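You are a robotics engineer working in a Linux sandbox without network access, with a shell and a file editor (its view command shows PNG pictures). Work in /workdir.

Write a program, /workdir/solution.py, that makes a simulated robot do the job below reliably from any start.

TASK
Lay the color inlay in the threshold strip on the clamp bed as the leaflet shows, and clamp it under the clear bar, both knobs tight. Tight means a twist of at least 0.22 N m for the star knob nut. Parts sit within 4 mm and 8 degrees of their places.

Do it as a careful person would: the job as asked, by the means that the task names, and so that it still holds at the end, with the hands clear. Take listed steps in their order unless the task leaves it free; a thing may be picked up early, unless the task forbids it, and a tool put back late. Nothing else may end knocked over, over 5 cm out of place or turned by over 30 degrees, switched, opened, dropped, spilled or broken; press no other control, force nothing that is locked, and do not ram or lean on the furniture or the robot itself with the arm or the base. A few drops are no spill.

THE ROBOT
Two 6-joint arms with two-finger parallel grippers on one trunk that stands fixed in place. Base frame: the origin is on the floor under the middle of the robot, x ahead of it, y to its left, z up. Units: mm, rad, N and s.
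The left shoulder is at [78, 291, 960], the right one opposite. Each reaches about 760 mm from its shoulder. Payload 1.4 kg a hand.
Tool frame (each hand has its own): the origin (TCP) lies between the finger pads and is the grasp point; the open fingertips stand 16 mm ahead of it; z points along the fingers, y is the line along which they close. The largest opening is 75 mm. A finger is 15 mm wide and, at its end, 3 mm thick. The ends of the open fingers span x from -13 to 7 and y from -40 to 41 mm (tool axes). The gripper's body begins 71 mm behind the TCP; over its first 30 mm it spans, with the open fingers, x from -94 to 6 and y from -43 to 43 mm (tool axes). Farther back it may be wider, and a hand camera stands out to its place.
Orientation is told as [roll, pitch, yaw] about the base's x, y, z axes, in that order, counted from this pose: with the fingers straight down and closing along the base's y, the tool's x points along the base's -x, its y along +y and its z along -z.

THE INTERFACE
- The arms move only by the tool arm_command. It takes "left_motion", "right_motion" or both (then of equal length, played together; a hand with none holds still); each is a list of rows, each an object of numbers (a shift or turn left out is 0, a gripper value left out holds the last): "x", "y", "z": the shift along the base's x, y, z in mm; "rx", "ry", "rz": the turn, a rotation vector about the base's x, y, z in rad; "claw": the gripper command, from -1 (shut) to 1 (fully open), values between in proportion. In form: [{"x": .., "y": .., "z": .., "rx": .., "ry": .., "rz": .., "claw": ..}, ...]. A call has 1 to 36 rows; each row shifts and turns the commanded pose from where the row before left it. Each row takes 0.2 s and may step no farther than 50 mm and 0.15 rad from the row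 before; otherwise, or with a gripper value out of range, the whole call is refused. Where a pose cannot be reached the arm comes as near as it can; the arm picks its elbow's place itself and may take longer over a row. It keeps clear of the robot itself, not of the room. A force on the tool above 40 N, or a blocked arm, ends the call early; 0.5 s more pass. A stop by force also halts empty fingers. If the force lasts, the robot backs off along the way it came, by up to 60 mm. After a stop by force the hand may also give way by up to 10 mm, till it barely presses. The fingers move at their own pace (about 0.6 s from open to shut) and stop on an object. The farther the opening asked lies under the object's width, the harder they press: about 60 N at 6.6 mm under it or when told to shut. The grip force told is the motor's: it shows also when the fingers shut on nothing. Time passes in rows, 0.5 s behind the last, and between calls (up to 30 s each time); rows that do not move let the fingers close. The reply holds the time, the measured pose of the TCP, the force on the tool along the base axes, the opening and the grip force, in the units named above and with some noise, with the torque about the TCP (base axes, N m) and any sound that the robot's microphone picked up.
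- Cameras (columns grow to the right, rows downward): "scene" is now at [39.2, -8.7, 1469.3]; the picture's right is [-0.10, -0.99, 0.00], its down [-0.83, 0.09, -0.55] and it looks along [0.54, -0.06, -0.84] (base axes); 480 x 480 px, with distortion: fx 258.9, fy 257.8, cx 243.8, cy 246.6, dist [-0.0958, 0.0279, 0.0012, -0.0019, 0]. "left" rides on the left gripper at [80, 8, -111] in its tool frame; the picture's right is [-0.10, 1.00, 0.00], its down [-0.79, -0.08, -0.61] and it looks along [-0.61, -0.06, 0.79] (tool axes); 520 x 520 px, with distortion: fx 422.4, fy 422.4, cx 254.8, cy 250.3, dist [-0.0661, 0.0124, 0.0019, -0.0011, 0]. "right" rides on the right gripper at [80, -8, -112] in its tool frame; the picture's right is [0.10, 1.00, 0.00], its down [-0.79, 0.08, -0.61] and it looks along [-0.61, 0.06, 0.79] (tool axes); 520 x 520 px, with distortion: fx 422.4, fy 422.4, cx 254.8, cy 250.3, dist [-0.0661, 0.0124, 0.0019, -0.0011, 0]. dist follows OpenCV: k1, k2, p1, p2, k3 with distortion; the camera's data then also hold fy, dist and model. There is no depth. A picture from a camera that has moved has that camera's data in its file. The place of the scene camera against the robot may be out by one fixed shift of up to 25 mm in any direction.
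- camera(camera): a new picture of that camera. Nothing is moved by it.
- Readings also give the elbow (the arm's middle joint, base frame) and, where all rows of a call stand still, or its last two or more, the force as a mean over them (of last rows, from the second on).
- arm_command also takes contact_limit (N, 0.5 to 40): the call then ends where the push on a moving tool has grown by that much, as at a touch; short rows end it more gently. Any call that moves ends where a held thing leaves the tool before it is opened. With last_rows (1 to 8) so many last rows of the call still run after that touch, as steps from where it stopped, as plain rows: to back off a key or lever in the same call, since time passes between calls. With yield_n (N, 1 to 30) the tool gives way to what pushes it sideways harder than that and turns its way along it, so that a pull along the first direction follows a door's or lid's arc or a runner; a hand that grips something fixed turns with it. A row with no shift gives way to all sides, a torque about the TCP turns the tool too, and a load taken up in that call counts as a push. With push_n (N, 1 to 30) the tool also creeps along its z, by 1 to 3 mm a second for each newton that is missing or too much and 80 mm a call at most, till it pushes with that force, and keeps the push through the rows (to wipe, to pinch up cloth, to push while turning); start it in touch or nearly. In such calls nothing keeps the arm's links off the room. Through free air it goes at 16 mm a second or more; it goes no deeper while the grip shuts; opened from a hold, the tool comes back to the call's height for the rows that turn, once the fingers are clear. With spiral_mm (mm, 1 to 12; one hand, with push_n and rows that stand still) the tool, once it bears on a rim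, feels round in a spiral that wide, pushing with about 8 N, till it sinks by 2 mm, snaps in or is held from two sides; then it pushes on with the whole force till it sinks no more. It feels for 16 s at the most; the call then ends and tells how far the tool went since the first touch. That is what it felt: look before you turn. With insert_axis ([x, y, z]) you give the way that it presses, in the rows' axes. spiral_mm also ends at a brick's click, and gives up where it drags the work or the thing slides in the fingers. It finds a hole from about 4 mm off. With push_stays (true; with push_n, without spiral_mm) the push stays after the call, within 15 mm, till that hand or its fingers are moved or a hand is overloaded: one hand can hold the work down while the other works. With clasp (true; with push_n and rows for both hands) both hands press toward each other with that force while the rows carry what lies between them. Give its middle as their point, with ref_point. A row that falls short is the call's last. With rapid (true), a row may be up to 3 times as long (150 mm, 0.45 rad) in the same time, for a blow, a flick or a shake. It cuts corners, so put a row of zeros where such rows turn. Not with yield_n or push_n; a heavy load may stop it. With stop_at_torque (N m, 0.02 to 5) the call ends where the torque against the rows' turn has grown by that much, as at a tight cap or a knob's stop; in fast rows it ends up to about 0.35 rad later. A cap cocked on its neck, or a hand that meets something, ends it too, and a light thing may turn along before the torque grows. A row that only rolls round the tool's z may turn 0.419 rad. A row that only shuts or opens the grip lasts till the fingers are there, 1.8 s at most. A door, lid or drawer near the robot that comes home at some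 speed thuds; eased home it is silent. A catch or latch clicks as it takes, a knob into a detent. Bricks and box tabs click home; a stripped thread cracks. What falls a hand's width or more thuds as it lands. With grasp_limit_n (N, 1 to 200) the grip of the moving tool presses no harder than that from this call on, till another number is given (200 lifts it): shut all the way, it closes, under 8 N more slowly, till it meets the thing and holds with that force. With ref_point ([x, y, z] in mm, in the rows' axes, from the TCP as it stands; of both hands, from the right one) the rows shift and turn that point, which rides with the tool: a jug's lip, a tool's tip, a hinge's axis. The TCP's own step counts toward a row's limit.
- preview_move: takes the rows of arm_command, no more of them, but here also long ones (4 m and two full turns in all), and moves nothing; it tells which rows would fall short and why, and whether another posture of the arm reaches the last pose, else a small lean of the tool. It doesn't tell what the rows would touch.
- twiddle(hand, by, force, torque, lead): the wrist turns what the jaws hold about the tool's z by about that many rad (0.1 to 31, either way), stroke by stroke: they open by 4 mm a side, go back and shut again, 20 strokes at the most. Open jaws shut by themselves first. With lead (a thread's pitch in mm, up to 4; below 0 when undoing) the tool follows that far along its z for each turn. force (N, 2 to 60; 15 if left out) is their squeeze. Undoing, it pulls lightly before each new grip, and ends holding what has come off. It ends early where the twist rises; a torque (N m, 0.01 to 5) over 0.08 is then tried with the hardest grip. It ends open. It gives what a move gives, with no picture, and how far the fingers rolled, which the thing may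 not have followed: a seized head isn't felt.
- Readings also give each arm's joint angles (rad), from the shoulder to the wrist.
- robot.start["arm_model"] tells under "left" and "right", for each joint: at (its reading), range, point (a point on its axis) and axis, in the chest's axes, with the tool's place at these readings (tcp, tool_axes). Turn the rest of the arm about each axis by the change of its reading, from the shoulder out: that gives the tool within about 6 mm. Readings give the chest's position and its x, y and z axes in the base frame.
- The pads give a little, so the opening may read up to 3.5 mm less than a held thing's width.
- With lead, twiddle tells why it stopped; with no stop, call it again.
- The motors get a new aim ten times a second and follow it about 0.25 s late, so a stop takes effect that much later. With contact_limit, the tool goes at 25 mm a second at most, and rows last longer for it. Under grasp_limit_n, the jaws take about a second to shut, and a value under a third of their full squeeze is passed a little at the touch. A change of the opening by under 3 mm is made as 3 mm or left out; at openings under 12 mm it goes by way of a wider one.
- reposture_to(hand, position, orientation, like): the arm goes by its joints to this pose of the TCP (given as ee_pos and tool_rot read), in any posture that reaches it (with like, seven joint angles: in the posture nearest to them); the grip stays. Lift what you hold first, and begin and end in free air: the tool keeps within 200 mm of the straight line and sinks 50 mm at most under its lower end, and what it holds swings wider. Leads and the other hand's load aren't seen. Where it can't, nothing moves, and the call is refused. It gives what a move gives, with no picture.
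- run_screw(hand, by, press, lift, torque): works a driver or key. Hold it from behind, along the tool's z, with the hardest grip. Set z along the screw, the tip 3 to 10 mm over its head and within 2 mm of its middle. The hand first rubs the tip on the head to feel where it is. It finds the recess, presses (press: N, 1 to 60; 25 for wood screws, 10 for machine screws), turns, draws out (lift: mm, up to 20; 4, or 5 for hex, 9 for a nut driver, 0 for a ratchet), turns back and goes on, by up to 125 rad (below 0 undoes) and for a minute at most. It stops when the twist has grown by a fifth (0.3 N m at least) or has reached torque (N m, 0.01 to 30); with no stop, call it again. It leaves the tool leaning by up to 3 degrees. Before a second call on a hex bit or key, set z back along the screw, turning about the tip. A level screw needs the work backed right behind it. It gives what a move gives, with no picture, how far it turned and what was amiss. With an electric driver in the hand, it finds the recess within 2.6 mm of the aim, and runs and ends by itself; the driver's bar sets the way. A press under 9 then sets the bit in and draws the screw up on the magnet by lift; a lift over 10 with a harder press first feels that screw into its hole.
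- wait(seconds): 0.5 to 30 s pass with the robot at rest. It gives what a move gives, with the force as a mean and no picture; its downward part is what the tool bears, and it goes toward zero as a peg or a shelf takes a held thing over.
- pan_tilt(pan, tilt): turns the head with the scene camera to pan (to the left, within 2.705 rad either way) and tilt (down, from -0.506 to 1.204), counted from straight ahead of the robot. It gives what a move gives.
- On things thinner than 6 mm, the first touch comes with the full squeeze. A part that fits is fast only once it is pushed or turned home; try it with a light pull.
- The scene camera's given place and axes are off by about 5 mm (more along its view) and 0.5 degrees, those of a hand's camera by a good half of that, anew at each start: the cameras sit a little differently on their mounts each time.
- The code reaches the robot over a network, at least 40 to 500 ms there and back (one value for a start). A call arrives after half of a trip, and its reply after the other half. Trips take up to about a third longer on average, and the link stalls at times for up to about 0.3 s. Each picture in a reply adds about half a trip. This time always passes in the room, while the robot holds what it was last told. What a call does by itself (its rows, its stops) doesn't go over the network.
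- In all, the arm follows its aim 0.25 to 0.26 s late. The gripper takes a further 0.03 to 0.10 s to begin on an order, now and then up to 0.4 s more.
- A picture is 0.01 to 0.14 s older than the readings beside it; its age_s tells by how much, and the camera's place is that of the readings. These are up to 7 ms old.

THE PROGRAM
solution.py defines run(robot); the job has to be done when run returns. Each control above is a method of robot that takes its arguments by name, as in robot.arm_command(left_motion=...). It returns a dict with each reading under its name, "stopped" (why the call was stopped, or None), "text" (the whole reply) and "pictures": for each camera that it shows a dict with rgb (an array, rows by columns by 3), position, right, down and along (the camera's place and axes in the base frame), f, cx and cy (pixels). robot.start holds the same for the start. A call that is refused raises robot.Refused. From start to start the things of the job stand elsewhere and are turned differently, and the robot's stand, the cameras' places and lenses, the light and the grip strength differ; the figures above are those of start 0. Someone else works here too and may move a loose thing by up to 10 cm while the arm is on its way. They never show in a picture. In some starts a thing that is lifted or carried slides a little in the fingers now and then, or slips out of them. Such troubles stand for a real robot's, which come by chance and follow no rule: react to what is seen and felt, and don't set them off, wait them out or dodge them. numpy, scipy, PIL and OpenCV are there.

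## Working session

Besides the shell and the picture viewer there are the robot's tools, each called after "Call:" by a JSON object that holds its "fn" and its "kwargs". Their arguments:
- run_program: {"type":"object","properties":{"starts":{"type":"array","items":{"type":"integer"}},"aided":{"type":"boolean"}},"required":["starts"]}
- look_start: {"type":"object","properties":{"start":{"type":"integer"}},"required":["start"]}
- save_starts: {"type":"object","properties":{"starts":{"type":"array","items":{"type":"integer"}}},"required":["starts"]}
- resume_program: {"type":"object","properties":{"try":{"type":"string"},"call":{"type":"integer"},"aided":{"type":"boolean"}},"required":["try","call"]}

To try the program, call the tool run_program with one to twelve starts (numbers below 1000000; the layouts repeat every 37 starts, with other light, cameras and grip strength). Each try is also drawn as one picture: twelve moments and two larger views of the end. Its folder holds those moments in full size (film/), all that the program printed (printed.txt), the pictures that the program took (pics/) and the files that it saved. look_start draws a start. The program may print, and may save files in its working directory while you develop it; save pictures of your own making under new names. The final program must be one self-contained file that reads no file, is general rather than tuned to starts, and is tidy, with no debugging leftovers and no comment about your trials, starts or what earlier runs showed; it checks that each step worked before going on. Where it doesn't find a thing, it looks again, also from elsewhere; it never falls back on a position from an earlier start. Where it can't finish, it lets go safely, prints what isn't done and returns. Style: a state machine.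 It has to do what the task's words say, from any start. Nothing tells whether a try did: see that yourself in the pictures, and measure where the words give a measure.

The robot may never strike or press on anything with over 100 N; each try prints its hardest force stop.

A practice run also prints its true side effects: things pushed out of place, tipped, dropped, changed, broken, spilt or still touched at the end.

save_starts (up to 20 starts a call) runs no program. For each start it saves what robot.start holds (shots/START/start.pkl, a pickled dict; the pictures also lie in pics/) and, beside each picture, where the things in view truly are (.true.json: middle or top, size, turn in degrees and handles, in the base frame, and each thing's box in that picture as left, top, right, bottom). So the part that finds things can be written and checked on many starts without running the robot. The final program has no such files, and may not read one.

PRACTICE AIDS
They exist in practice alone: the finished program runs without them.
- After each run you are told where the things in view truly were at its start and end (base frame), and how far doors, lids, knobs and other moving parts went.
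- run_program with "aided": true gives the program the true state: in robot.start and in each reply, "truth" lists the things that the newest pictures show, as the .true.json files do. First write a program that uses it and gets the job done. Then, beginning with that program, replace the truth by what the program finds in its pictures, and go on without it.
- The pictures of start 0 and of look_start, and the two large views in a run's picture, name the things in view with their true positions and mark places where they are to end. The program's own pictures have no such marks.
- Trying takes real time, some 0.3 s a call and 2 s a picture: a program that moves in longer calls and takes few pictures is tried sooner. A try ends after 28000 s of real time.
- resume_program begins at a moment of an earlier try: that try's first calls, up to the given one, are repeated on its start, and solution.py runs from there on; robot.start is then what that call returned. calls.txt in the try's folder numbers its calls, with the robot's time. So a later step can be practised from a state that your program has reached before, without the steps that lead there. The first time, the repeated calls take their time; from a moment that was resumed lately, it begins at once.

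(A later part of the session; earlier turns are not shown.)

```bash
cd /workdir && wc -l src/*.py dev/*.py && cat src/00_head.py src/10_geom.py src/20_arm.py
```

```text
    13 src/00_head.py
   168 src/10_geom.py
   292 src/20_arm.py
   115 src/30_view.py
   164 src/40_things.py
   122 src/50_fit.py
   258 src/55_find.py
   348 src/60_bench.py
   169 src/70_plan.py
   248 src/80_work.py
   108 src/90_job.py
    33 dev/armfit.py
    38 dev/barreach.py
    23 dev/base.py
    63 dev/bedfit.py
    20 dev/bedgeo.py
    62 dev/bundle.py
    19 dev/cam.py
    23 dev/checks.py
    25 dev/clreach.py
    17 dev/col2.py
    28 dev/col3.py
    41 dev/debug.py
    34 dev/det1.py
    13 dev/det2.py
    35 dev/dims.py
    21 dev/fake.py
    53 dev/fingerfit.py
    20 dev/fric.py
    14 dev/fric2.py
    28 dev/kin.py
    57 dev/kin2.py
    40 dev/lib.py
    21 dev/plan1.py
    13 dev/replay.py
    11 dev/sheet.py
    16 dev/stiff.py
    45 dev/t_first.py
    20 dev/t_fric.py
    21 dev/t_lash.py
    22 dev/t_noise.py
    20 dev/t_rad.py
    10 dev/t_side.py
    21 dev/t_stiff.py
    15 dev/t_survey.py
  2947 total
"""Lays the colour inlay in the threshold strip and clamps it under the clear bar."""

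import collections
import enum
import itertools
import math

import cv2
import numpy as np
from scipy.optimize import least_squares
from scipy.spatial import ConvexHull
from scipy.spatial.transform import Rotation

# ----------------------------------------------------------------- geometry

UP = np.array([0.0, 0.0, 1.0])
FINGERS_DOWN = np.diag([-1.0, 1.0, -1.0])


def spin(axis, angle):
    """The rotation about axis 0, 1 or 2; an array of angles gives an array of rotations."""
    R = np.zeros(np.shape(angle) + (3, 3))
    i, j = (axis + 1) % 3, (axis + 2) % 3
    R[..., axis, axis] = 1
    R[..., i, i] = R[..., j, j] = np.cos(angle)
    R[..., j, i] = np.sin(angle)
    R[..., i, j] = -R[..., j, i]
    return R


def rot_x(angle):
    return spin(0, angle)


def rot_y(angle):
    return spin(1, angle)


def rot_z(angle):
    return spin(2, angle)


def rot_exp(v):
    v = np.asarray(v, float)
    angle = np.linalg.norm(v, axis=-1)[..., None, None]
    K = np.cross(np.eye(3), v[..., None, :])
    return np.eye(3) + np.sinc(angle / math.pi) * K + np.sinc(angle / math.tau) ** 2 / 2 * K @ K


def rot_log(R):
    return Rotation.from_matrix(R.reshape(-1, 3, 3)).as_rotvec().reshape(R.shape[:-1])


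def unit(v):
    v = np.asarray(v, float)
    return v / (np.linalg.norm(v, axis=-1, keepdims=True) + 1e-12)


def wrap(a, period=math.tau):
    return (a + period / 2) % period - period / 2


def pose(p=(0, 0, 0), R=np.eye(3)):
    T = np.zeros(np.broadcast_shapes(np.shape(p)[:-1], np.shape(R)[:-2]) + (4, 4))
    T[..., :3, 3], T[..., :3, :3], T[..., 3, 3] = p, R, 1
    return T


def inverse(T):
    R = np.swapaxes(T[..., :3, :3], -1, -2)
    return pose(-(R @ T[..., :3, 3:])[..., 0], R)


def apply(T, points):
    moved = np.asarray(points, float) @ np.swapaxes(T[..., :3, :3], -1, -2)
    return moved + (T[:3, 3] if T.ndim == 2 else T[..., None, :3, 3])


def shifted(T, d):
    return pose(T[..., :3, 3] + d, T[..., :3, :3])


def nudged(T, x):
    """T shifted by x[:3] and turned by x[3:] about its own origin, in the parent's axes."""
    return pose(T[..., :3, 3] + x[..., :3], rot_exp(x[..., 3:]) @ T[..., :3, :3])


def offset(T, origin):
    """The x for which nudged(origin, x) is T."""
    turn = rot_log(T[..., :3, :3] @ np.swapaxes(origin[..., :3, :3], -1, -2))
    return np.concatenate([T[..., :3, 3] - origin[..., :3, 3], turn], axis=-1)


def distance(A, B):
    x = offset(A, B)
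    return np.linalg.norm(x[:3]), np.linalg.norm(x[3:])


def heading(T):
    return math.atan2(T[1, 0], T[0, 0])


def tilt(T):
    return math.acos(np.clip(T[2, 2], -1, 1))


def attitude(yaw, lean=0.0, roll=0.0):
    """Hand turned by yaw, leaning about its closing axis, which roll takes out of level."""
    return rot_z(yaw) @ rot_x(roll) @ rot_y(lean) @ FINGERS_DOWN


def grid(*axes):
    """Every combination of the given values, as one flat array for each axis."""
    return [a.ravel() for a in np.meshgrid(*axes, indexing="ij")]


def degrees(first, last, step):
    return np.radians(np.arange(first, last + step / 2, step))


def logistic(x):
    return 1 / (1 + np.exp(-np.clip(x, -30, 30)))


class Solid:
    """A convex body with points sampled along its edges, from a least radius outward."""

    def __init__(self, corners, spacing=2.0, fillet=0.0, beyond=0.0):
        hull = ConvexHull(corners)
        self.corners = hull.points[hull.vertices]
        self.fillet = fillet
        planes = []
        for e in hull.equations:
            if not any(e[:3] @ p[:3] > 0.99999 for p in planes):
                planes.append(e)
        self.planes = np.array(planes)
        on = abs(self.corners @ self.planes[:, :3].T + self.planes[:, 3]) < 0.02
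        rows = []
        for i, j in itertools.combinations(range(len(self.corners)), 2):
            faces = np.nonzero(on[i] & on[j])[0]
            if len(faces) == 2:
                a, d = self.corners[i], self.corners[j] - self.corners[i]
                count = max(1, int(np.linalg.norm(d) / spacing))
                normals = self.planes[faces, :3].ravel()
                rows += [np.r_[a + d * k / (count + 1), unit(d), normals, np.linalg.norm(d) / count]
                         for k in range(1, count + 1)]
        rows = np.array([row for row in rows if math.hypot(*row[:2]) >= beyond])
        self.points, self.tangents, self.face_a, self.face_b, self.lengths = np.split(rows, [3, 6, 9, 12], axis=1)

    def hollowed(self):
        """Turns the edges into those of a recess of this shape, open at the top."""
        level = abs(self.tangents[:, 2]) < 0.5
        self.points, self.tangents, self.lengths = self.points[level], self.tangents[level], self.lengths[level]
        self.face_a = -(self.face_a + self.face_b)[level] * (1, 1, 0)
        self.face_b = 0 * self.face_a + UP
        return self

    def hides(self, eye, points, margin=0.0):
        """Whether the sight lines from eye to the points pass through the body (its own frame)."""
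        grown = self.planes[:, 3] - self.fillet - margin
        start = self.planes[:, :3] @ eye + grown
        rate = (points - eye) @ self.planes[:, :3].T
        t = -start / np.where(abs(rate) < 1e-9, 1e-9, rate)
        enter = np.where(rate < 0, t, 0).max(axis=1)
        leave = np.where(rate >= 0, t, 1).min(axis=1)
        return enter < leave


def prism(outline, low, high):
    return [(x, y, z) for x, y in outline for z in (low, high)]


def box(length, width, low, high):
    return prism([(i * length / 2, j * width / 2) for i in (-1, 1) for j in (-1, 1)], low, high)


def lathe(profile, centre=(0, 0), sides=16):
    turns = np.arange(sides) * 2 * math.pi / sides
    return [(centre[0] + r * math.cos(a), centre[1] + r * math.sin(a), z) for r, z in profile for a in turns]




# ----------------------------------------------------------------- the arms

UPPER_ARM, FOREARM, FOREARM_BEND = 264.0, math.hypot(245, 60), math.atan2(60, 245)
SHOULDER_LINK, WRIST_LINK = 20.0, 74.0
TCP_FROM_WRIST = np.array([43.8, 0.0, 166.3])
JOINT_LOW = np.array([-2.583, -1.536, 0.035, -1.536, 0.035, -2.059])
JOINT_HIGH = np.array([3.019, 2.059, 3.054, 1.536, 3.107, 2.059])
FRICTION = np.array([2.8, 7.0, 3.5, 4.5, 4.5, 4.0]) / 1000
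STIFFNESS = np.array([80.0, 80.0, 80.0, 10.0, 10.0, 10.0]) * 1000
FULL_OPENING = 75.0
UNMODELLED = np.diag(np.array([0.4, 0.4, 0.4, 0.001, 0.001, 0.001]) ** 2)


class Setback(Exception):
    """A step did not work out; the state machine decides how to go on."""


def shoulder(side):
    return np.array([60.0, -300.0 * side, 960.0])


def forward(side, q):
    """Tool poses in the base frame for joint angles q (the six that move)."""
    swing, lift, elbow, wrist, sideways, roll = np.moveaxis(q, -1, 0)
    tip, fore = lift + elbow + wrist - math.pi, lift + elbow - FOREARM_BEND
    out = SHOULDER_LINK + UPPER_ARM * np.sin(lift) + FOREARM * np.sin(fore) - WRIST_LINK * np.sin(tip)
    up = UPPER_ARM * np.cos(lift) + FOREARM * np.cos(fore) - WRIST_LINK * np.cos(tip)
    R = rot_z(side * swing) @ rot_y(tip) @ rot_x(side * (math.pi / 2 - sideways)) @ rot_z(-side * roll)
    R = R @ FINGERS_DOWN
    p = np.stack([out * np.cos(swing), side * out * np.sin(swing), up], axis=-1)
    return pose(p + shoulder(side) + R @ TCP_FROM_WRIST, R)


def backward(side, T):
    """Joint angles for tool poses, and how far the elbow is from stretched out, in mm."""
    w = T[..., :3, 3] - T[..., :3, :3] @ TCP_FROM_WRIST - shoulder(side)
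    swing = np.arctan2(w[..., 1], w[..., 0])
    R = rot_z(-swing) @ T[..., :3, :3]
    tip, sideways = np.arctan2(-R[..., 0, 2], -R[..., 2, 2]), np.arcsin(np.clip(R[..., 1, 2], -1, 1))
    R = rot_x(-sideways) @ rot_y(-tip) @ R @ FINGERS_DOWN
    out = np.hypot(w[..., 0], w[..., 1]) - SHOULDER_LINK + WRIST_LINK * np.sin(tip)
    up = w[..., 2] + WRIST_LINK * np.cos(tip)
    span = np.hypot(out, up)
    bend = np.arccos(np.clip((span ** 2 - UPPER_ARM ** 2 - FOREARM ** 2) / (2 * UPPER_ARM * FOREARM), -1, 1))
    lift = np.arctan2(out, up) - np.arctan2(FOREARM * np.sin(bend), UPPER_ARM + FOREARM * np.cos(bend))
    elbow = bend + FOREARM_BEND
    roll = -side * np.arctan2(R[..., 1, 0], R[..., 0, 0])
    q = [side * swing, lift, elbow, tip + math.pi - lift - elbow, math.pi / 2 - side * sideways, roll]
    return np.stack(q, axis=-1), UPPER_ARM + FOREARM - span


def gravity_torques(side, q):
    """Rough torques of the arm's own weight on its joints, in N m."""
    swing, lift, elbow, wrist, sideways, roll = np.moveaxis(q, -1, 0)
    tip = lift + elbow + wrist - math.pi
    upper, fore = UPPER_ARM * np.sin(lift), FOREARM * np.sin(lift + elbow - FOREARM_BEND)
    bent = rot_y(tip) @ rot_x(side * (math.pi / 2 - sideways))
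    R = bent @ rot_z(-side * roll) @ FINGERS_DOWN
    hand = R @ np.array([20.0, 0.0, 60.0])
    moment = np.cross(hand, -0.9 * UP)
    at_wrist = 0.9 * hand[..., 0] - 1.15 * WRIST_LINK * np.sin(tip)
    at_elbow = at_wrist + 2.0 * fore
    torques = [0 * swing, at_elbow + 3.3 * upper, at_elbow, at_wrist,
               -side * (moment * bent[..., 0]).sum(-1), side * (moment * R[..., 2]).sum(-1)]
    return np.stack(torques, axis=-1) / 102


class Calibration:
    """Where a hand truly is on the bench, given its joint readings; learnt from pictures.

    The unknowns are the joints' zero errors, their sag under load and their play, small
    displacements of the arm's foot and of the hand on the wrist, and a smooth drift of the hand's
    place with the posture, which is largest where the elbow is nearly straight.
    """

    ZERO, SAG, PLAY, FOOT, FLANGE, DRIFT = (slice(6 * k, 6 * k + 6 if k < 5 else None) for k in range(6))
    SPREAD = np.r_[[0.03] * 6, 1e-6, 0.003, 0.003, 0.015, 0.02, 0.02, 0.002, [0.0007] * 5,
                   [18.0] * 3, [0.012] * 3, [1.0] * 3, [0.004] * 3,
                   np.outer([1.5] * 6 + [0], [1, 1, 1]).ravel() + np.r_[[0] * 18, 6, 1, 2]]

    def __init__(self, side, base):
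        self.side, self.base = side, base
        self.x = np.zeros(len(self.SPREAD))
        self.covariance = np.diag(self.SPREAD ** 2)
        self.sightings = []
        self.slack = np.zeros(6)
        self.last_miss = np.eye(4)

    def moved(self, change):
        """Follows each joint through its play, from -1 to 1."""
        self.slack = np.clip(self.slack + change / 0.004, -1, 1)

    def modelled(self, q, slack, x):
        straight = np.logaddexp(0, (0.98 - q[..., 2:3]) / 0.04) * 0.1
        shapes = np.concatenate([q - (0.2, 0.8, 1.0, 1.1, 1.57, 0.0), straight], axis=-1) * (1, 1, 1, 1, 1, 0.3, 1)
        drift = (shapes[..., None] * x[..., self.DRIFT].reshape(*x.shape[:-1], 7, 3)).sum(axis=-2)
        true = q + x[..., self.ZERO] + x[..., self.SAG] * gravity_torques(self.side, q) + x[..., self.PLAY] * slack
        T = shifted(forward(self.side, true), (rot_z(self.side * q[..., 0]) @ drift[..., None])[..., 0])
        foot = pose(shoulder(self.side))
        return self.base @ nudged(foot, x[..., self.FOOT]) @ inverse(foot) @ T @ nudged(np.eye(4), x[..., self.FLANGE])

    def slopes(self, q, slack):
        steps = self.SPREAD * 1e-3
        T = self.modelled(q[:, None], slack[:, None], self.x + np.diag(steps))
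        return np.swapaxes(offset(T, self.modelled(q, slack, self.x)[:, None]), 1, 2) / steps

    def tool(self, q):
        return self.modelled(q, self.slack, self.x) @ self.last_miss

    def joints(self, T):
        """The readings at which the tool is truly at T, and whether the arm can get there."""
        told = inverse(self.base) @ T
        for _ in range(4):
            q, spare = backward(self.side, told)
            told = forward(self.side, q) @ inverse(self.tool(q)) @ T
        q, spare = backward(self.side, told)
        inside = np.all((q > JOINT_LOW + 0.05) & (q < JOINT_HIGH - 0.05), axis=-1)
        return q, inside & (spare > 3)

    def noise(self, J):
        loose = J[..., self.ZERO] * (0.0015, 0.0005, 0.0005, 0.0015, 0.0012, 0.0012)
        return loose @ np.swapaxes(loose, -1, -2) + UNMODELLED

    def doubt(self, q):
        J = self.slopes(q[None], self.slack[None])[0]
        return J @ self.covariance @ J.T + self.noise(J)

    def learn(self, q, T, information):
        """Takes in that the tool was seen at T."""
        noise = self.noise(self.slopes(q[None], self.slack[None])[0])
        weight = np.linalg.inv(np.eye(6) + information @ noise) @ information
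        self.sightings.append((q, self.slack, T, (weight + weight.T) / 2))
        Q, slack, seen, W = (np.array(column) for column in zip(*self.sightings[-120:]))
        prior = np.diag(self.SPREAD ** -2.0)
        for _ in range(3):
            J, e = self.slopes(Q, slack), offset(self.modelled(Q, slack, self.x), seen)
            trust = 1 / (1 + np.einsum("ni,nij,nj->n", e, W, e) / 40)
            JW = np.swapaxes(J, 1, 2) @ W * trust[:, None, None]
            self.covariance = np.linalg.inv(prior + (JW @ J).sum(axis=0))
            self.x = self.x - self.covariance @ (prior @ self.x + np.einsum("naj,nj->a", JW, e))
        self.last_miss = inverse(self.modelled(q, self.slack, self.x)) @ T


def between(a, b, shares):
    return np.add(a, np.outer(shares, np.subtract(b, a)))


def eased(count):
    """Shares of a way for count rows, with a gentle start and end."""
    speed = np.minimum(1, np.minimum(np.arange(1, count + 1), np.arange(count, 0, -1)) / 3)
    return np.cumsum(speed) / speed.sum()


class Lag:
    """By how much each joint stays behind its aim, learnt from the moves through free air.

    There is a sag that changes slowly with posture and load, and a drag against the way that the
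    joint last went, which grows up to the joint's friction.
    """

    def __init__(self):
        self.sag, self.friction, self.drag = np.zeros(6), FRICTION, np.zeros(6)
        self.covariance = np.array([np.diag([0.003, friction / 2]) ** 2 for friction in FRICTION])

    def follow(self, change):
        self.drag = np.clip(self.drag + change, -self.friction, self.friction)
        self.covariance[:, 0, 0] += 2e-5 * abs(change).max()

    def load_changed(self):
        self.covariance[:, 0, 0] += 0.015 ** 2

    def unload(self):
        self.sag = np.zeros(6)
        self.load_changed()

    def learn(self, lag):
        share = self.drag / self.friction
        slope = np.c_[np.ones(6), share]
        spread = (self.covariance * slope[:, None]).sum(axis=2)
        gain = spread / ((spread * slope).sum(axis=1, keepdims=True) + 0.002 ** 2)
        self.covariance -= gain[:, :, None] * spread[:, None]
        self.covariance += np.diag([0.0008, 0.0002]) ** 2
        sag, friction = gain.T * (lag - self.sag - self.drag)
        self.sag, self.friction = self.sag + sag, np.clip(self.friction + friction, FRICTION / 3, FRICTION * 3)
        self.drag = share * self.friction


class Arm:
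    """Moves one arm through true poses on the bench, making up for the lag of its joints."""

    def __init__(self, robot, name):
        self.robot, self.name = robot, name
        self.side = 1 if name == "right" else -1
        self.model, self.lag = Calibration(self.side, np.eye(4)), Lag()
        self.q = np.delete(robot.start[name + "_joint angles"], 2)
        self.read(robot.start)
        self.aim = self.q
        self.told_mount = inverse(forward(self.side, self.q)) @ View(robot.start["pictures"][name]).told
        self.mount = self.told_mount
        self.held = self.in_hand = None

    def read(self, reply):
        R = Rotation.from_euler("xyz", reply[self.name + "_tool_rot"]).as_matrix()
        q = backward(self.side, pose(reply[self.name + "_ee_pos"], R @ FINGERS_DOWN))[0]
        self.model.moved(q - self.q)
        self.q = q
        self.opening = float(reply[self.name + "_grip_width"])
        self.moment = np.array(reply[self.name + "_moment"], float)
        trace(self, reply)  #dbg

    @property
    def tool(self):
        return self.model.tool(self.q)

    def reaches(self, T):
        return self.model.joints(T)[1]

    def rows(self, aims, rest):
        """The rows of a call that goes through the aims, which are joint angles, and then stands still."""
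        aims = np.array([self.aim, *aims, *[aims[-1] if len(aims) else self.aim] * rest])
        for change in np.diff(aims, axis=0):
            self.lag.follow(change)
        self.aim, poses = aims[-1], forward(self.side, aims)
        return [dict(zip(("x", "y", "z", "rx", "ry", "rz"), map(float, step))) for step in offset(poses[1:], poses[:-1])]

    def play(self, aims, rest=1, opening=None, **options):
        rows = self.rows(aims, rest)
        if opening is not None:
            rows[0]["claw"] = float(np.clip(2 * opening / FULL_OPENING - 1, -1, 1))
        for first in range(0, len(rows), 36):
            reply = self.robot.arm_command(**{self.name + "_motion": rows[first:first + 36]}, **options)
            self.read(reply)
            if reply["stopped"]:
                self.aim = self.q
                raise Setback(f"the {self.name} arm was stopped: {reply['stopped']}")

    def sampled(self, way, step):
        """As few points on way(shares), a curve of joint angles, as the step in mm allows."""
        for count in itertools.count(2):
            aims = way(np.r_[0, eased(count)])
            x = offset(forward(self.side, aims[1:]), forward(self.side, aims[:-1]))
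            if np.linalg.norm(x[:, :3], axis=1).max() < step and np.linalg.norm(x[:, 3:], axis=1).max() < min(0.12, step / 80):
                return aims[1:]

    def sweep(self, way, step=42.0, opening=None):
        self.play(self.sampled(way, step), 2, opening)
        self.lag.learn(self.aim - self.q)

    def slopes(self, q):
        """How the fingertips shift and turn with each joint."""
        tips = forward(self.side, q + 1e-5 * np.eye(7, 6)) @ pose(FINGER_LENGTH * UP)
        return offset(tips[:6], tips[6]) / 1e-5

    def way_to(self, T, step, force=(0, 0, 0)):
        """Aims that take up the joints' friction and then lead to the true pose T, to push there with a force."""
        end, reachable = self.model.joints(T)
        if not reachable:
            raise Setback(f"the {self.name} arm does not reach there")
        drag = self.lag.friction * np.clip((end - self.q) / 0.002, -1, 1)
        start = self.aim - self.lag.drag + drag
        end = end + self.lag.sag + drag + self.slopes(end)[:, :3] @ force / STIFFNESS
        return [start, *self.sampled(lambda shares: between(start, end, shares), step)]

    def move(self, T, step=6.0, opening=None):
        """A short, fine move through free air."""
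        self.play(self.way_to(T, step), 1, opening)
        self.lag.learn(self.aim - self.q)
        log("     move", show(offset(self.tool, T)), "sag", self.lag.sag * 1000, self.lag.friction * 1000)  #dbg

    def settle(self, T, within=0.7, axes=(1, 1, 0.5), tries=4):
        for _ in range(tries):
            self.move(T)
            error = offset(self.tool, T)
            if np.linalg.norm(error[:3] * axes) < within and np.linalg.norm(error[3:]) < 0.012:
                return

    def press(self, T, force=(0, 0, 0), step=3.0):
        """Heads for T, where the hand is to meet something and push on it; returns how far it ends from T."""
        self.play(self.way_to(T, step, force), 2)
        log("     press", show(offset(self.tool, T)))  #dbg
        return offset(self.tool, T)

    def relax(self):
        """Takes the strain out of the joints, so that the hand stays put when it lets go."""
        self.play(between(self.aim, self.q + self.lag.sag, (0.5, 1)))
        self.lag.drag = np.zeros(6)

    def set_opening(self, opening, force=200):
        self.play([], opening=opening, grasp_limit_n=force)
        self.play([], rest=2)
```

```bash
cd /workdir && cat src/80_work.py src/90_job.py
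```

```text
# ----------------------------------------------------------------- handling

STRIP_PLACE = shifted(ACROSS, BED_TOP * UP)


def raised(T, height):
    """A hand's pose backed off square to its closing axis."""
    return shifted(T, height * unit(UP - T[:3, 1] * T[2, 1]))


def in_axes(R, doubt):
    return np.kron(np.eye(2), R) @ doubt @ np.kron(np.eye(2), R.T)


class Worker:
    """The single acts of the job: taking a thing, putting it down, laying it in its place."""

    def __init__(self, bench):
        self.bench = bench
        self.strip = bench.all_of(STRIP)[0]

    def place_of(self, kind, place):
        return STRIP_PLACE if kind is STRIP else self.strip.T @ kind.seats[place]

    def remeasure(self, thing, view):
        """Fits a resting thing anew in a picture; it is forgotten if it is not there."""
        if thing.perched:
            starts = [shifted(thing.T, (x, y, 0)) for x in (0, -4, 4) for y in (0, -4, 4)]
            fit = best_fit([view], thing.kind, starts, spread(3, 3, 1, 0.06, 0.06, 0.08), self.bench.covers([thing]), 8)
            T = fit.T if fit.share > 0.6 else None
        elif thing.kind.radius < 50:
            return self.bench.notice(view, thing)
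        else:
            self.bench.notice(view)
            T = refit_slab([view], thing.kind, thing.T, self.bench.covers([thing]), 14, 0.6)
        thing.forget()
        thing.T = T

    def take(self, planner):
        """Looks closely at the thing, grips and lifts it. Returns the arm that holds it."""
        bench, thing, looked = self.bench, planner.thing, None
        for _ in range(4):
            plan = planner.pick(looked)
            if plan is None:
                raise Setback(f"no grip on the {thing.kind.name} is in reach")
            arm = plan.arm
            log("plan", thing.kind.name, arm.name, plan.cost, plan.flush, describe(plan.T), plan.T[:3, 3], plan.opening)  #dbg
            if looked is arm and np.all(np.less(distance(raised(plan.T, 45), arm.tool), (30, 0.35))):
                break
            bench.use(arm)
            bench.travel(arm, raised(plan.T, 45), FULL_OPENING)
            self.remeasure(thing, bench.look(arm))
            if thing.T is None:
                raise Setback(f"the {thing.kind.name} is not where it was")
            looked = arm
        planner.failed.append(plan.T)
        arm.move(raised(plan.T, 17), 10, plan.opening)
        arm.settle(raised(plan.T, 11), 1.5)
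        if np.linalg.norm(arm.press(plan.T, step=4)[:3]) > 1.3:
            arm.press(plan.T)
        arm.relax()
        log("  at grip", show(offset(arm.tool, plan.T)))  #dbg
        arm.set_opening(0, thing.kind.force)
        log("  closed", arm.opening, show(offset(arm.tool, plan.T)))  #dbg
        if not plan.opening - 28 < arm.opening < plan.opening - 3 or arm.opening < 6:
            self.release(arm, plan.opening)
            raise Setback(f"the grip on the {thing.kind.name} missed")
        arm.held, arm.in_hand = thing, inverse(arm.tool) @ thing.T
        if thing.kind.radius > 50:
            arm.lag.load_changed()
        arm.move(shifted(arm.tool, 30 * UP))
        self.fit_held(arm, [bench.look(arm)], fresh=True)
        planner.failed.pop()
        return arm

    def fit_held(self, arm, views, fresh=False, slides=(0,)):
        """Measures how the held thing sits in the hand, trying it slid along its length by each of the slides."""
        thing, kind = arm.held, arm.held.kind
        starts = [arm.in_hand @ pose((slide, 0, 0)) for slide in slides]
        if fresh:
            jaw = max(kind.jaws, key=lambda jaw: abs(arm.in_hand[1, :3] @ jaw.axis))
            axis = arm.in_hand[:3, :3] @ jaw.axis
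            grip = apply(inverse(arm.in_hand), 12 * UP) * (1, 0, 1) if kind.radius > 50 else jaw.centre
            R = rot_exp(np.cross(axis, (0, np.sign(axis[1]), 0))) @ arm.in_hand[:3, :3]
            starts.append(pose(apply(arm.in_hand, grip) * (1, 0, 1) - R @ grip, R))
        turn = 2.5 / kind.radius if kind.radius < 50 else 0.02
        doubt = in_axes(arm.tool[:3, :3], spread(2.5, 1.5, 2, turn / 3, turn / 2, turn / 2))
        fit = best_fit(views, kind, arm.tool @ np.array(starts), doubt, self.bench.covers([thing]), 10)
        log("  held", fit.share, fit.count, "moved", show(offset(inverse(arm.tool) @ fit.T, arm.in_hand)), "opening", arm.opening)  #dbg
        if arm.opening < 6 or fit.share < 0.45:
            raise Setback(f"the {kind.name} does not sit in the hand as it should")
        thing.T, arm.in_hand = fit.T, inverse(arm.tool) @ fit.T

    def release(self, arm, opening=None):
        """Opens the fingers a little and draws the hand up."""
        self.bench.carry(arm)
        if arm.held and arm.held.kind.radius > 50:
            arm.lag.unload()
        arm.relax()
        arm.set_opening(arm.opening + 11 if opening is None else opening)
        arm.held = None
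        arm.move(raised(arm.tool, 40), 8)
        arm.play([], 3, FULL_OPENING)

    def put_aside(self, arm, planner):
        """Puts the held thing down at the board's front, as upright as the hand can turn it."""
        bench, thing = self.bench, arm.held
        cost, poses = planner.staging(arm, arm.in_hand[None])
        if not np.isfinite(cost[0]):
            raise Setback(f"there is no place to put the {thing.kind.name} down")
        log("stage", cost[0], describe(poses[0]), poses[0][:3, 3], np.degrees(tilt(poses[0] @ arm.in_hand)))  #dbg
        bench.travel(arm, shifted(poses[0], 25 * UP))
        bench.look(arm)
        arm.move(shifted(poses[0], 10 * UP))
        arm.press(shifted(poses[0], -UP), -0.5 * UP)
        self.release(arm)
        self.remeasure(thing, bench.look(arm))

    def hand_at(self, arm, T, height=0.0):
        return shifted(T, height * UP) @ inverse(arm.in_hand)

    def post_observer(self, arm, point):
        """Brings the other hand to where its camera sees a point near the busy one. Returns the hands that look."""
        bench, other = self.bench, self.bench.other(arm)
        T = bench.vantage(other, point, 220, None, 0.6, arm)
        if T is None:
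            return [arm]
        bench.travel(other, T, FULL_OPENING)
        return [arm, other]

    def lay_slab(self, arm, goal, clear):
        """Brings the strip or the bar over its pins or studs, lines it up under both cameras and lowers it."""
        bench, thing = self.bench, arm.held
        bench.travel(arm, self.hand_at(arm, goal, STUD_TOP + 12 - goal[2, 3]))
        ends = np.outer((1, -1), (thing.kind.size[0] / 2 - 18, 0, 0))
        lookers = self.post_observer(arm, np.array([0, arm.side * ends[0, 0], goal[2, 3] + clear + 15]))
        self.fit_held(arm, [bench.look(looker) for looker in lookers], slides=sorted(range(-72, 73, 8), key=abs))

        def height():
            bench.carry(arm)
            log("  ends", apply(inverse(goal) @ thing.T, ends).ravel())  #dbg
            return apply(thing.T, ends)[:, 2].max() - goal[2, 3]

        def sinks(level, force):
            arm.press(self.hand_at(arm, aim, level), -force * UP)
            return height() < level + 4

        for aside in [(0, 0), (0, 0), (0, 2.5), (0, -2.5), (2, 0), (-2, 0)]:
            aim = shifted(goal, (*aside, 0))
            arm.move(self.hand_at(arm, aim, clear + 6))
            self.fit_held(arm, [bench.look(looker) for looker in lookers])
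            log("  over", show(offset(thing.T, goal)))  #dbg
            arm.settle(self.hand_at(arm, aim, clear + 3), 0.6)
            if sinks(clear - 7, 1.0) and sinks(0, 3.0):
                self.fit_held(arm, [bench.look(looker) for looker in lookers])
                if height() < 3:
                    self.release(arm)
                    thing.T = STRIP_PLACE if thing is self.strip else goal
                    return
            bench.look(lookers[-1])  #dbg
        raise Setback(f"the {thing.kind.name} does not go down in its place")

    def inlaid(self):
        return [thing for thing in self.bench.things if thing.laid and thing.kind in PIECES]

    def fit_inlay(self, view):
        """Fits the strip and the pieces in it as one body, so that they agree with this picture."""
        bench, strip = self.bench, self.strip
        parts = [strip] + self.inlaid()
        outlines = [(inverse(strip.T) @ part.T, thing_outline(part.kind, part.T, bench.covers([part]))) for part in parts]

        def outline(view, eye, reach):
            for M, own in outlines:
                for points, tangents, out, likeness in own(view, apply(inverse(M), eye), reach):
                    yield apply(M, points), tangents @ M[:3, :3].T, out @ M[:3, :3].T, likeness

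        fit = fit_edges([view], strip.T, outline, spread(0.7, 1.0, 0.3, 0.002, 0.002, 0.005), narrowing(8), STRIP_PLACE)
        log("  inlay", fit.share, fit.count, show(offset(fit.T, STRIP_PLACE)))  #dbg
        if fit.share > 0.5:
            for part, (M, _) in zip(parts, outlines):
                part.T = fit.T @ M
        return fit

    def lay_piece(self, arm, goal):
        """Sets a piece into the groove by feel.

        It comes down tipped, a little aside and inward of its seat, so that its low edge is sure to
        enter. That edge is drawn against its wall, the piece is levelled and slid out to its neighbour.
        """
        bench, kind = self.bench, arm.held.kind
        seat = inverse(self.strip.T) @ goal
        inward = -np.sign(seat[0, 3]) * np.eye(3)[0]
        slides = np.arange(-2, 12, 0.25)
        ends = [(solid, self.strip.T) for solid in STRIP.solids[3:]] + [(p.kind.solids[0], p.T) for p in self.inlaid()]
        room = clearance(self.strip.T @ shifted(seat, np.outer(slides, inward)), kind.rim, ends)
        gap, home, snug = slides[np.minimum(room, 4).argmax()], slides[(room > 0).argmax()], room.max() < 4
        outward, to_wall = -self.strip.T[:3, :3] @ inward, kind.long_side * goal[:3, 1]

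        def hand(height, slide=gap, aside=2.5, tip=math.radians(4.5)):
            across = -kind.long_side * aside
            T = shifted(seat, slide * inward) @ pose((kind.slant * across, across, height), rot_x(-kind.long_side * tip))
            return self.hand_at(arm, self.strip.T @ T)

        log("  gap", gap, home, room.max())  #dbg
        bench.travel(arm, hand(40))
        for _ in range(3):
            arm.move(hand(18))
            view = bench.look(arm)
            self.fit_inlay(view)
            self.fit_held(arm, [view])
            arm.settle(hand(16), 0.8 if snug else 1.5)
            if not snug:
                arm.settle(hand(7), 1.0)
            if arm.press(hand(1), -1.0 * UP)[2] > 5:
                continue
            arm.press(hand(1.2, aside=-0.5), 1.6 * to_wall - 0.7 * UP)
            arm.press(hand(0, aside=-0.5, tip=0), 0.8 * to_wall - 1.8 * UP)
            if not snug:
                arm.press(hand(0, home, 0, 0), 1.6 * outward - 0.7 * UP)
            return self.release(arm)
        raise Setback(f"the {kind.name} does not go into the groove")

    def piece_is_seated(self, view, thing, goal):
        """Whether a piece that was let go looks more like lying in the groove than riding on a rim."""
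        seat = inverse(self.strip.T) @ goal
        self.fit_inlay(view)
        inward = -np.sign(seat[0, 3]) * np.eye(3)[0]
        covers, fits = self.bench.covers([thing]), []
        for asides, doubt in (((0,), spread(0.4, 2, 0.15, 0.003, 0.003, 0.012)),
                              ((-8, -5, -2, 2, 5, 8), spread(1.5, 2, 0.15, 0.003, 0.003, 0.04))):
            starts = [self.strip.T @ shifted(seat, slide * inward) @ pose((0, aside, 1.5 * bool(aside)), rot_x(0.1 * np.sign(aside)))
                      for slide in (0, 2.5, 5) for aside in asides]
            fits.append(best_fit([view], thing.kind, starts, doubt, covers, 6))
        seated, riding = fits
        slide = float((apply(inverse(self.strip.T), seated.T[:3, 3]) - seat[:3, 3]) @ inward)
        log("  lies", seated.share, seated.count, "riding", riding.share, riding.count, "slide", slide)  #dbg
        if seated.share < 0.7 or seated.count * seated.share < 0.92 * riding.count * riding.share:
            thing.T = riding.T if riding.share > 0.6 else thing.T
            return False
        thing.T = self.strip.T @ shifted(seat, slide * inward)
        for other in self.inlaid():
            at = inverse(self.strip.T) @ other.T
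            own = min(other.kind.seats, key=lambda place: abs(place[0, 3] - at[0, 3]))
            if own[0, 3] * seat[0, 3] > 0 and (at[:3, 3] - own[:3, 3]) @ inward > slide:
                other.T = self.strip.T @ shifted(own, slide * inward)
        return True


# ----------------------------------------------------------------- the state machine

State = enum.Enum("State", "SURVEY CHOOSE FIND TAKE SHIFT LAY CHECK RECOVER RETIRE DONE")
Step = collections.namedtuple("Step", "kind place")
STEPS = [Step(STRIP, 0), *(Step(piece, place) for piece in PIECES for place in (0, 1))]
MOST_SETBACKS, MOST_GRIPS = 6, 10


class Job:
    """Goes through the leaflet's steps; each state does its part and names the state to follow."""

    def __init__(self, robot):
        self.robot = robot
        self.bench = Bench(robot)
        self.worker = Worker(self.bench)
        self.done = {}
        self.step = self.thing = self.planner = self.arm = self.trouble = None
        self.setbacks, self.grips = collections.Counter(), collections.Counter()

    def run(self):
        state = State.SURVEY
        while state is not State.DONE:
            log("STATE", state.name, self.step and (self.step.kind.name, self.step.place), CALLS())  #dbg
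            try:
                state = getattr(self, state.name.lower())()
            except (Setback, self.robot.Refused) as trouble:
                self.trouble = trouble
                log("SETBACK", trouble)  #dbg
                state = {State.RECOVER: State.RETIRE, State.RETIRE: State.DONE}.get(state, State.RECOVER)
        left = [step.kind.name for step in STEPS if step not in self.done]
        print(f"Not done: {', '.join(left)} ({self.trouble})." if left else "The inlay is laid and clamped.")

    def survey(self):
        self.bench.survey()
        return State.CHOOSE

    def choose(self):
        """Takes up the first step that is not done, with the loose thing nearest to its place."""
        self.step = next((step for step in STEPS if step not in self.done), None)
        if self.step is None:
            return State.RETIRE
        goal = self.worker.place_of(*self.step)

        def remoteness(thing):
            place = thing.last_place if thing.T is None else thing.middle
            return 400 if place is None else abs(place[1] - 3 * goal[1, 3])

        self.thing = min((thing for thing in self.bench.all_of(self.step.kind) if not thing.laid), key=remoteness)
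        self.planner = Planner(self.bench, self.thing, goal)
        return State.FIND

    def find(self):
        self.bench.search([self.thing], self.thing.last_place)
        if self.thing.T is None:
            raise Setback(f"a {self.thing.kind.name} cannot be found")
        return State.TAKE

    def take(self):
        self.grips[self.step] += 1
        self.arm = self.worker.take(self.planner)
        return State.LAY if self.planner.laying(self.arm, self.arm.in_hand[None])[0][0] < 6 else State.SHIFT

    def shift(self):
        """The grip will not do for laying the thing: it is put down where a better one can be had."""
        if self.grips[self.step] > MOST_GRIPS:
            raise Setback(f"no grip will do for laying the {self.thing.kind.name}")
        self.worker.put_aside(self.arm, self.planner)
        return State.FIND

    def lay(self):
        goal = self.planner.laying(self.arm, self.arm.in_hand[None])[1][0]
        if self.step.kind is STRIP:
            self.worker.lay_slab(self.arm, goal, 8)
        else:
            self.worker.lay_piece(self.arm, goal)
        return State.CHECK

    def check(self):
        view = self.bench.look(self.arm)
        if self.step.kind is STRIP:
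            in_place = self.worker.fit_inlay(view).share > 0.7
        else:
            in_place = self.worker.piece_is_seated(view, self.thing, self.planner.goal)
        if not in_place:
            raise Setback(f"the {self.thing.kind.name} does not lie in its place")
        self.thing.laid, self.done[self.step] = True, self.thing
        return State.CHOOSE

    def recover(self):
        """Empties the hands and has another go at the step, unless it has failed too often."""
        self.setbacks[self.step] += 1
        for arm in self.bench.arms:
            if arm.held:
                self.worker.put_aside(arm, self.planner)
        if self.setbacks[self.step] > MOST_SETBACKS:
            return State.RETIRE
        return State.FIND if self.step else State.SURVEY

    def retire(self):
        for arm in self.bench.arms:
            self.bench.park(arm)
        return State.DONE


def run(robot):
    Job(robot).run()
```

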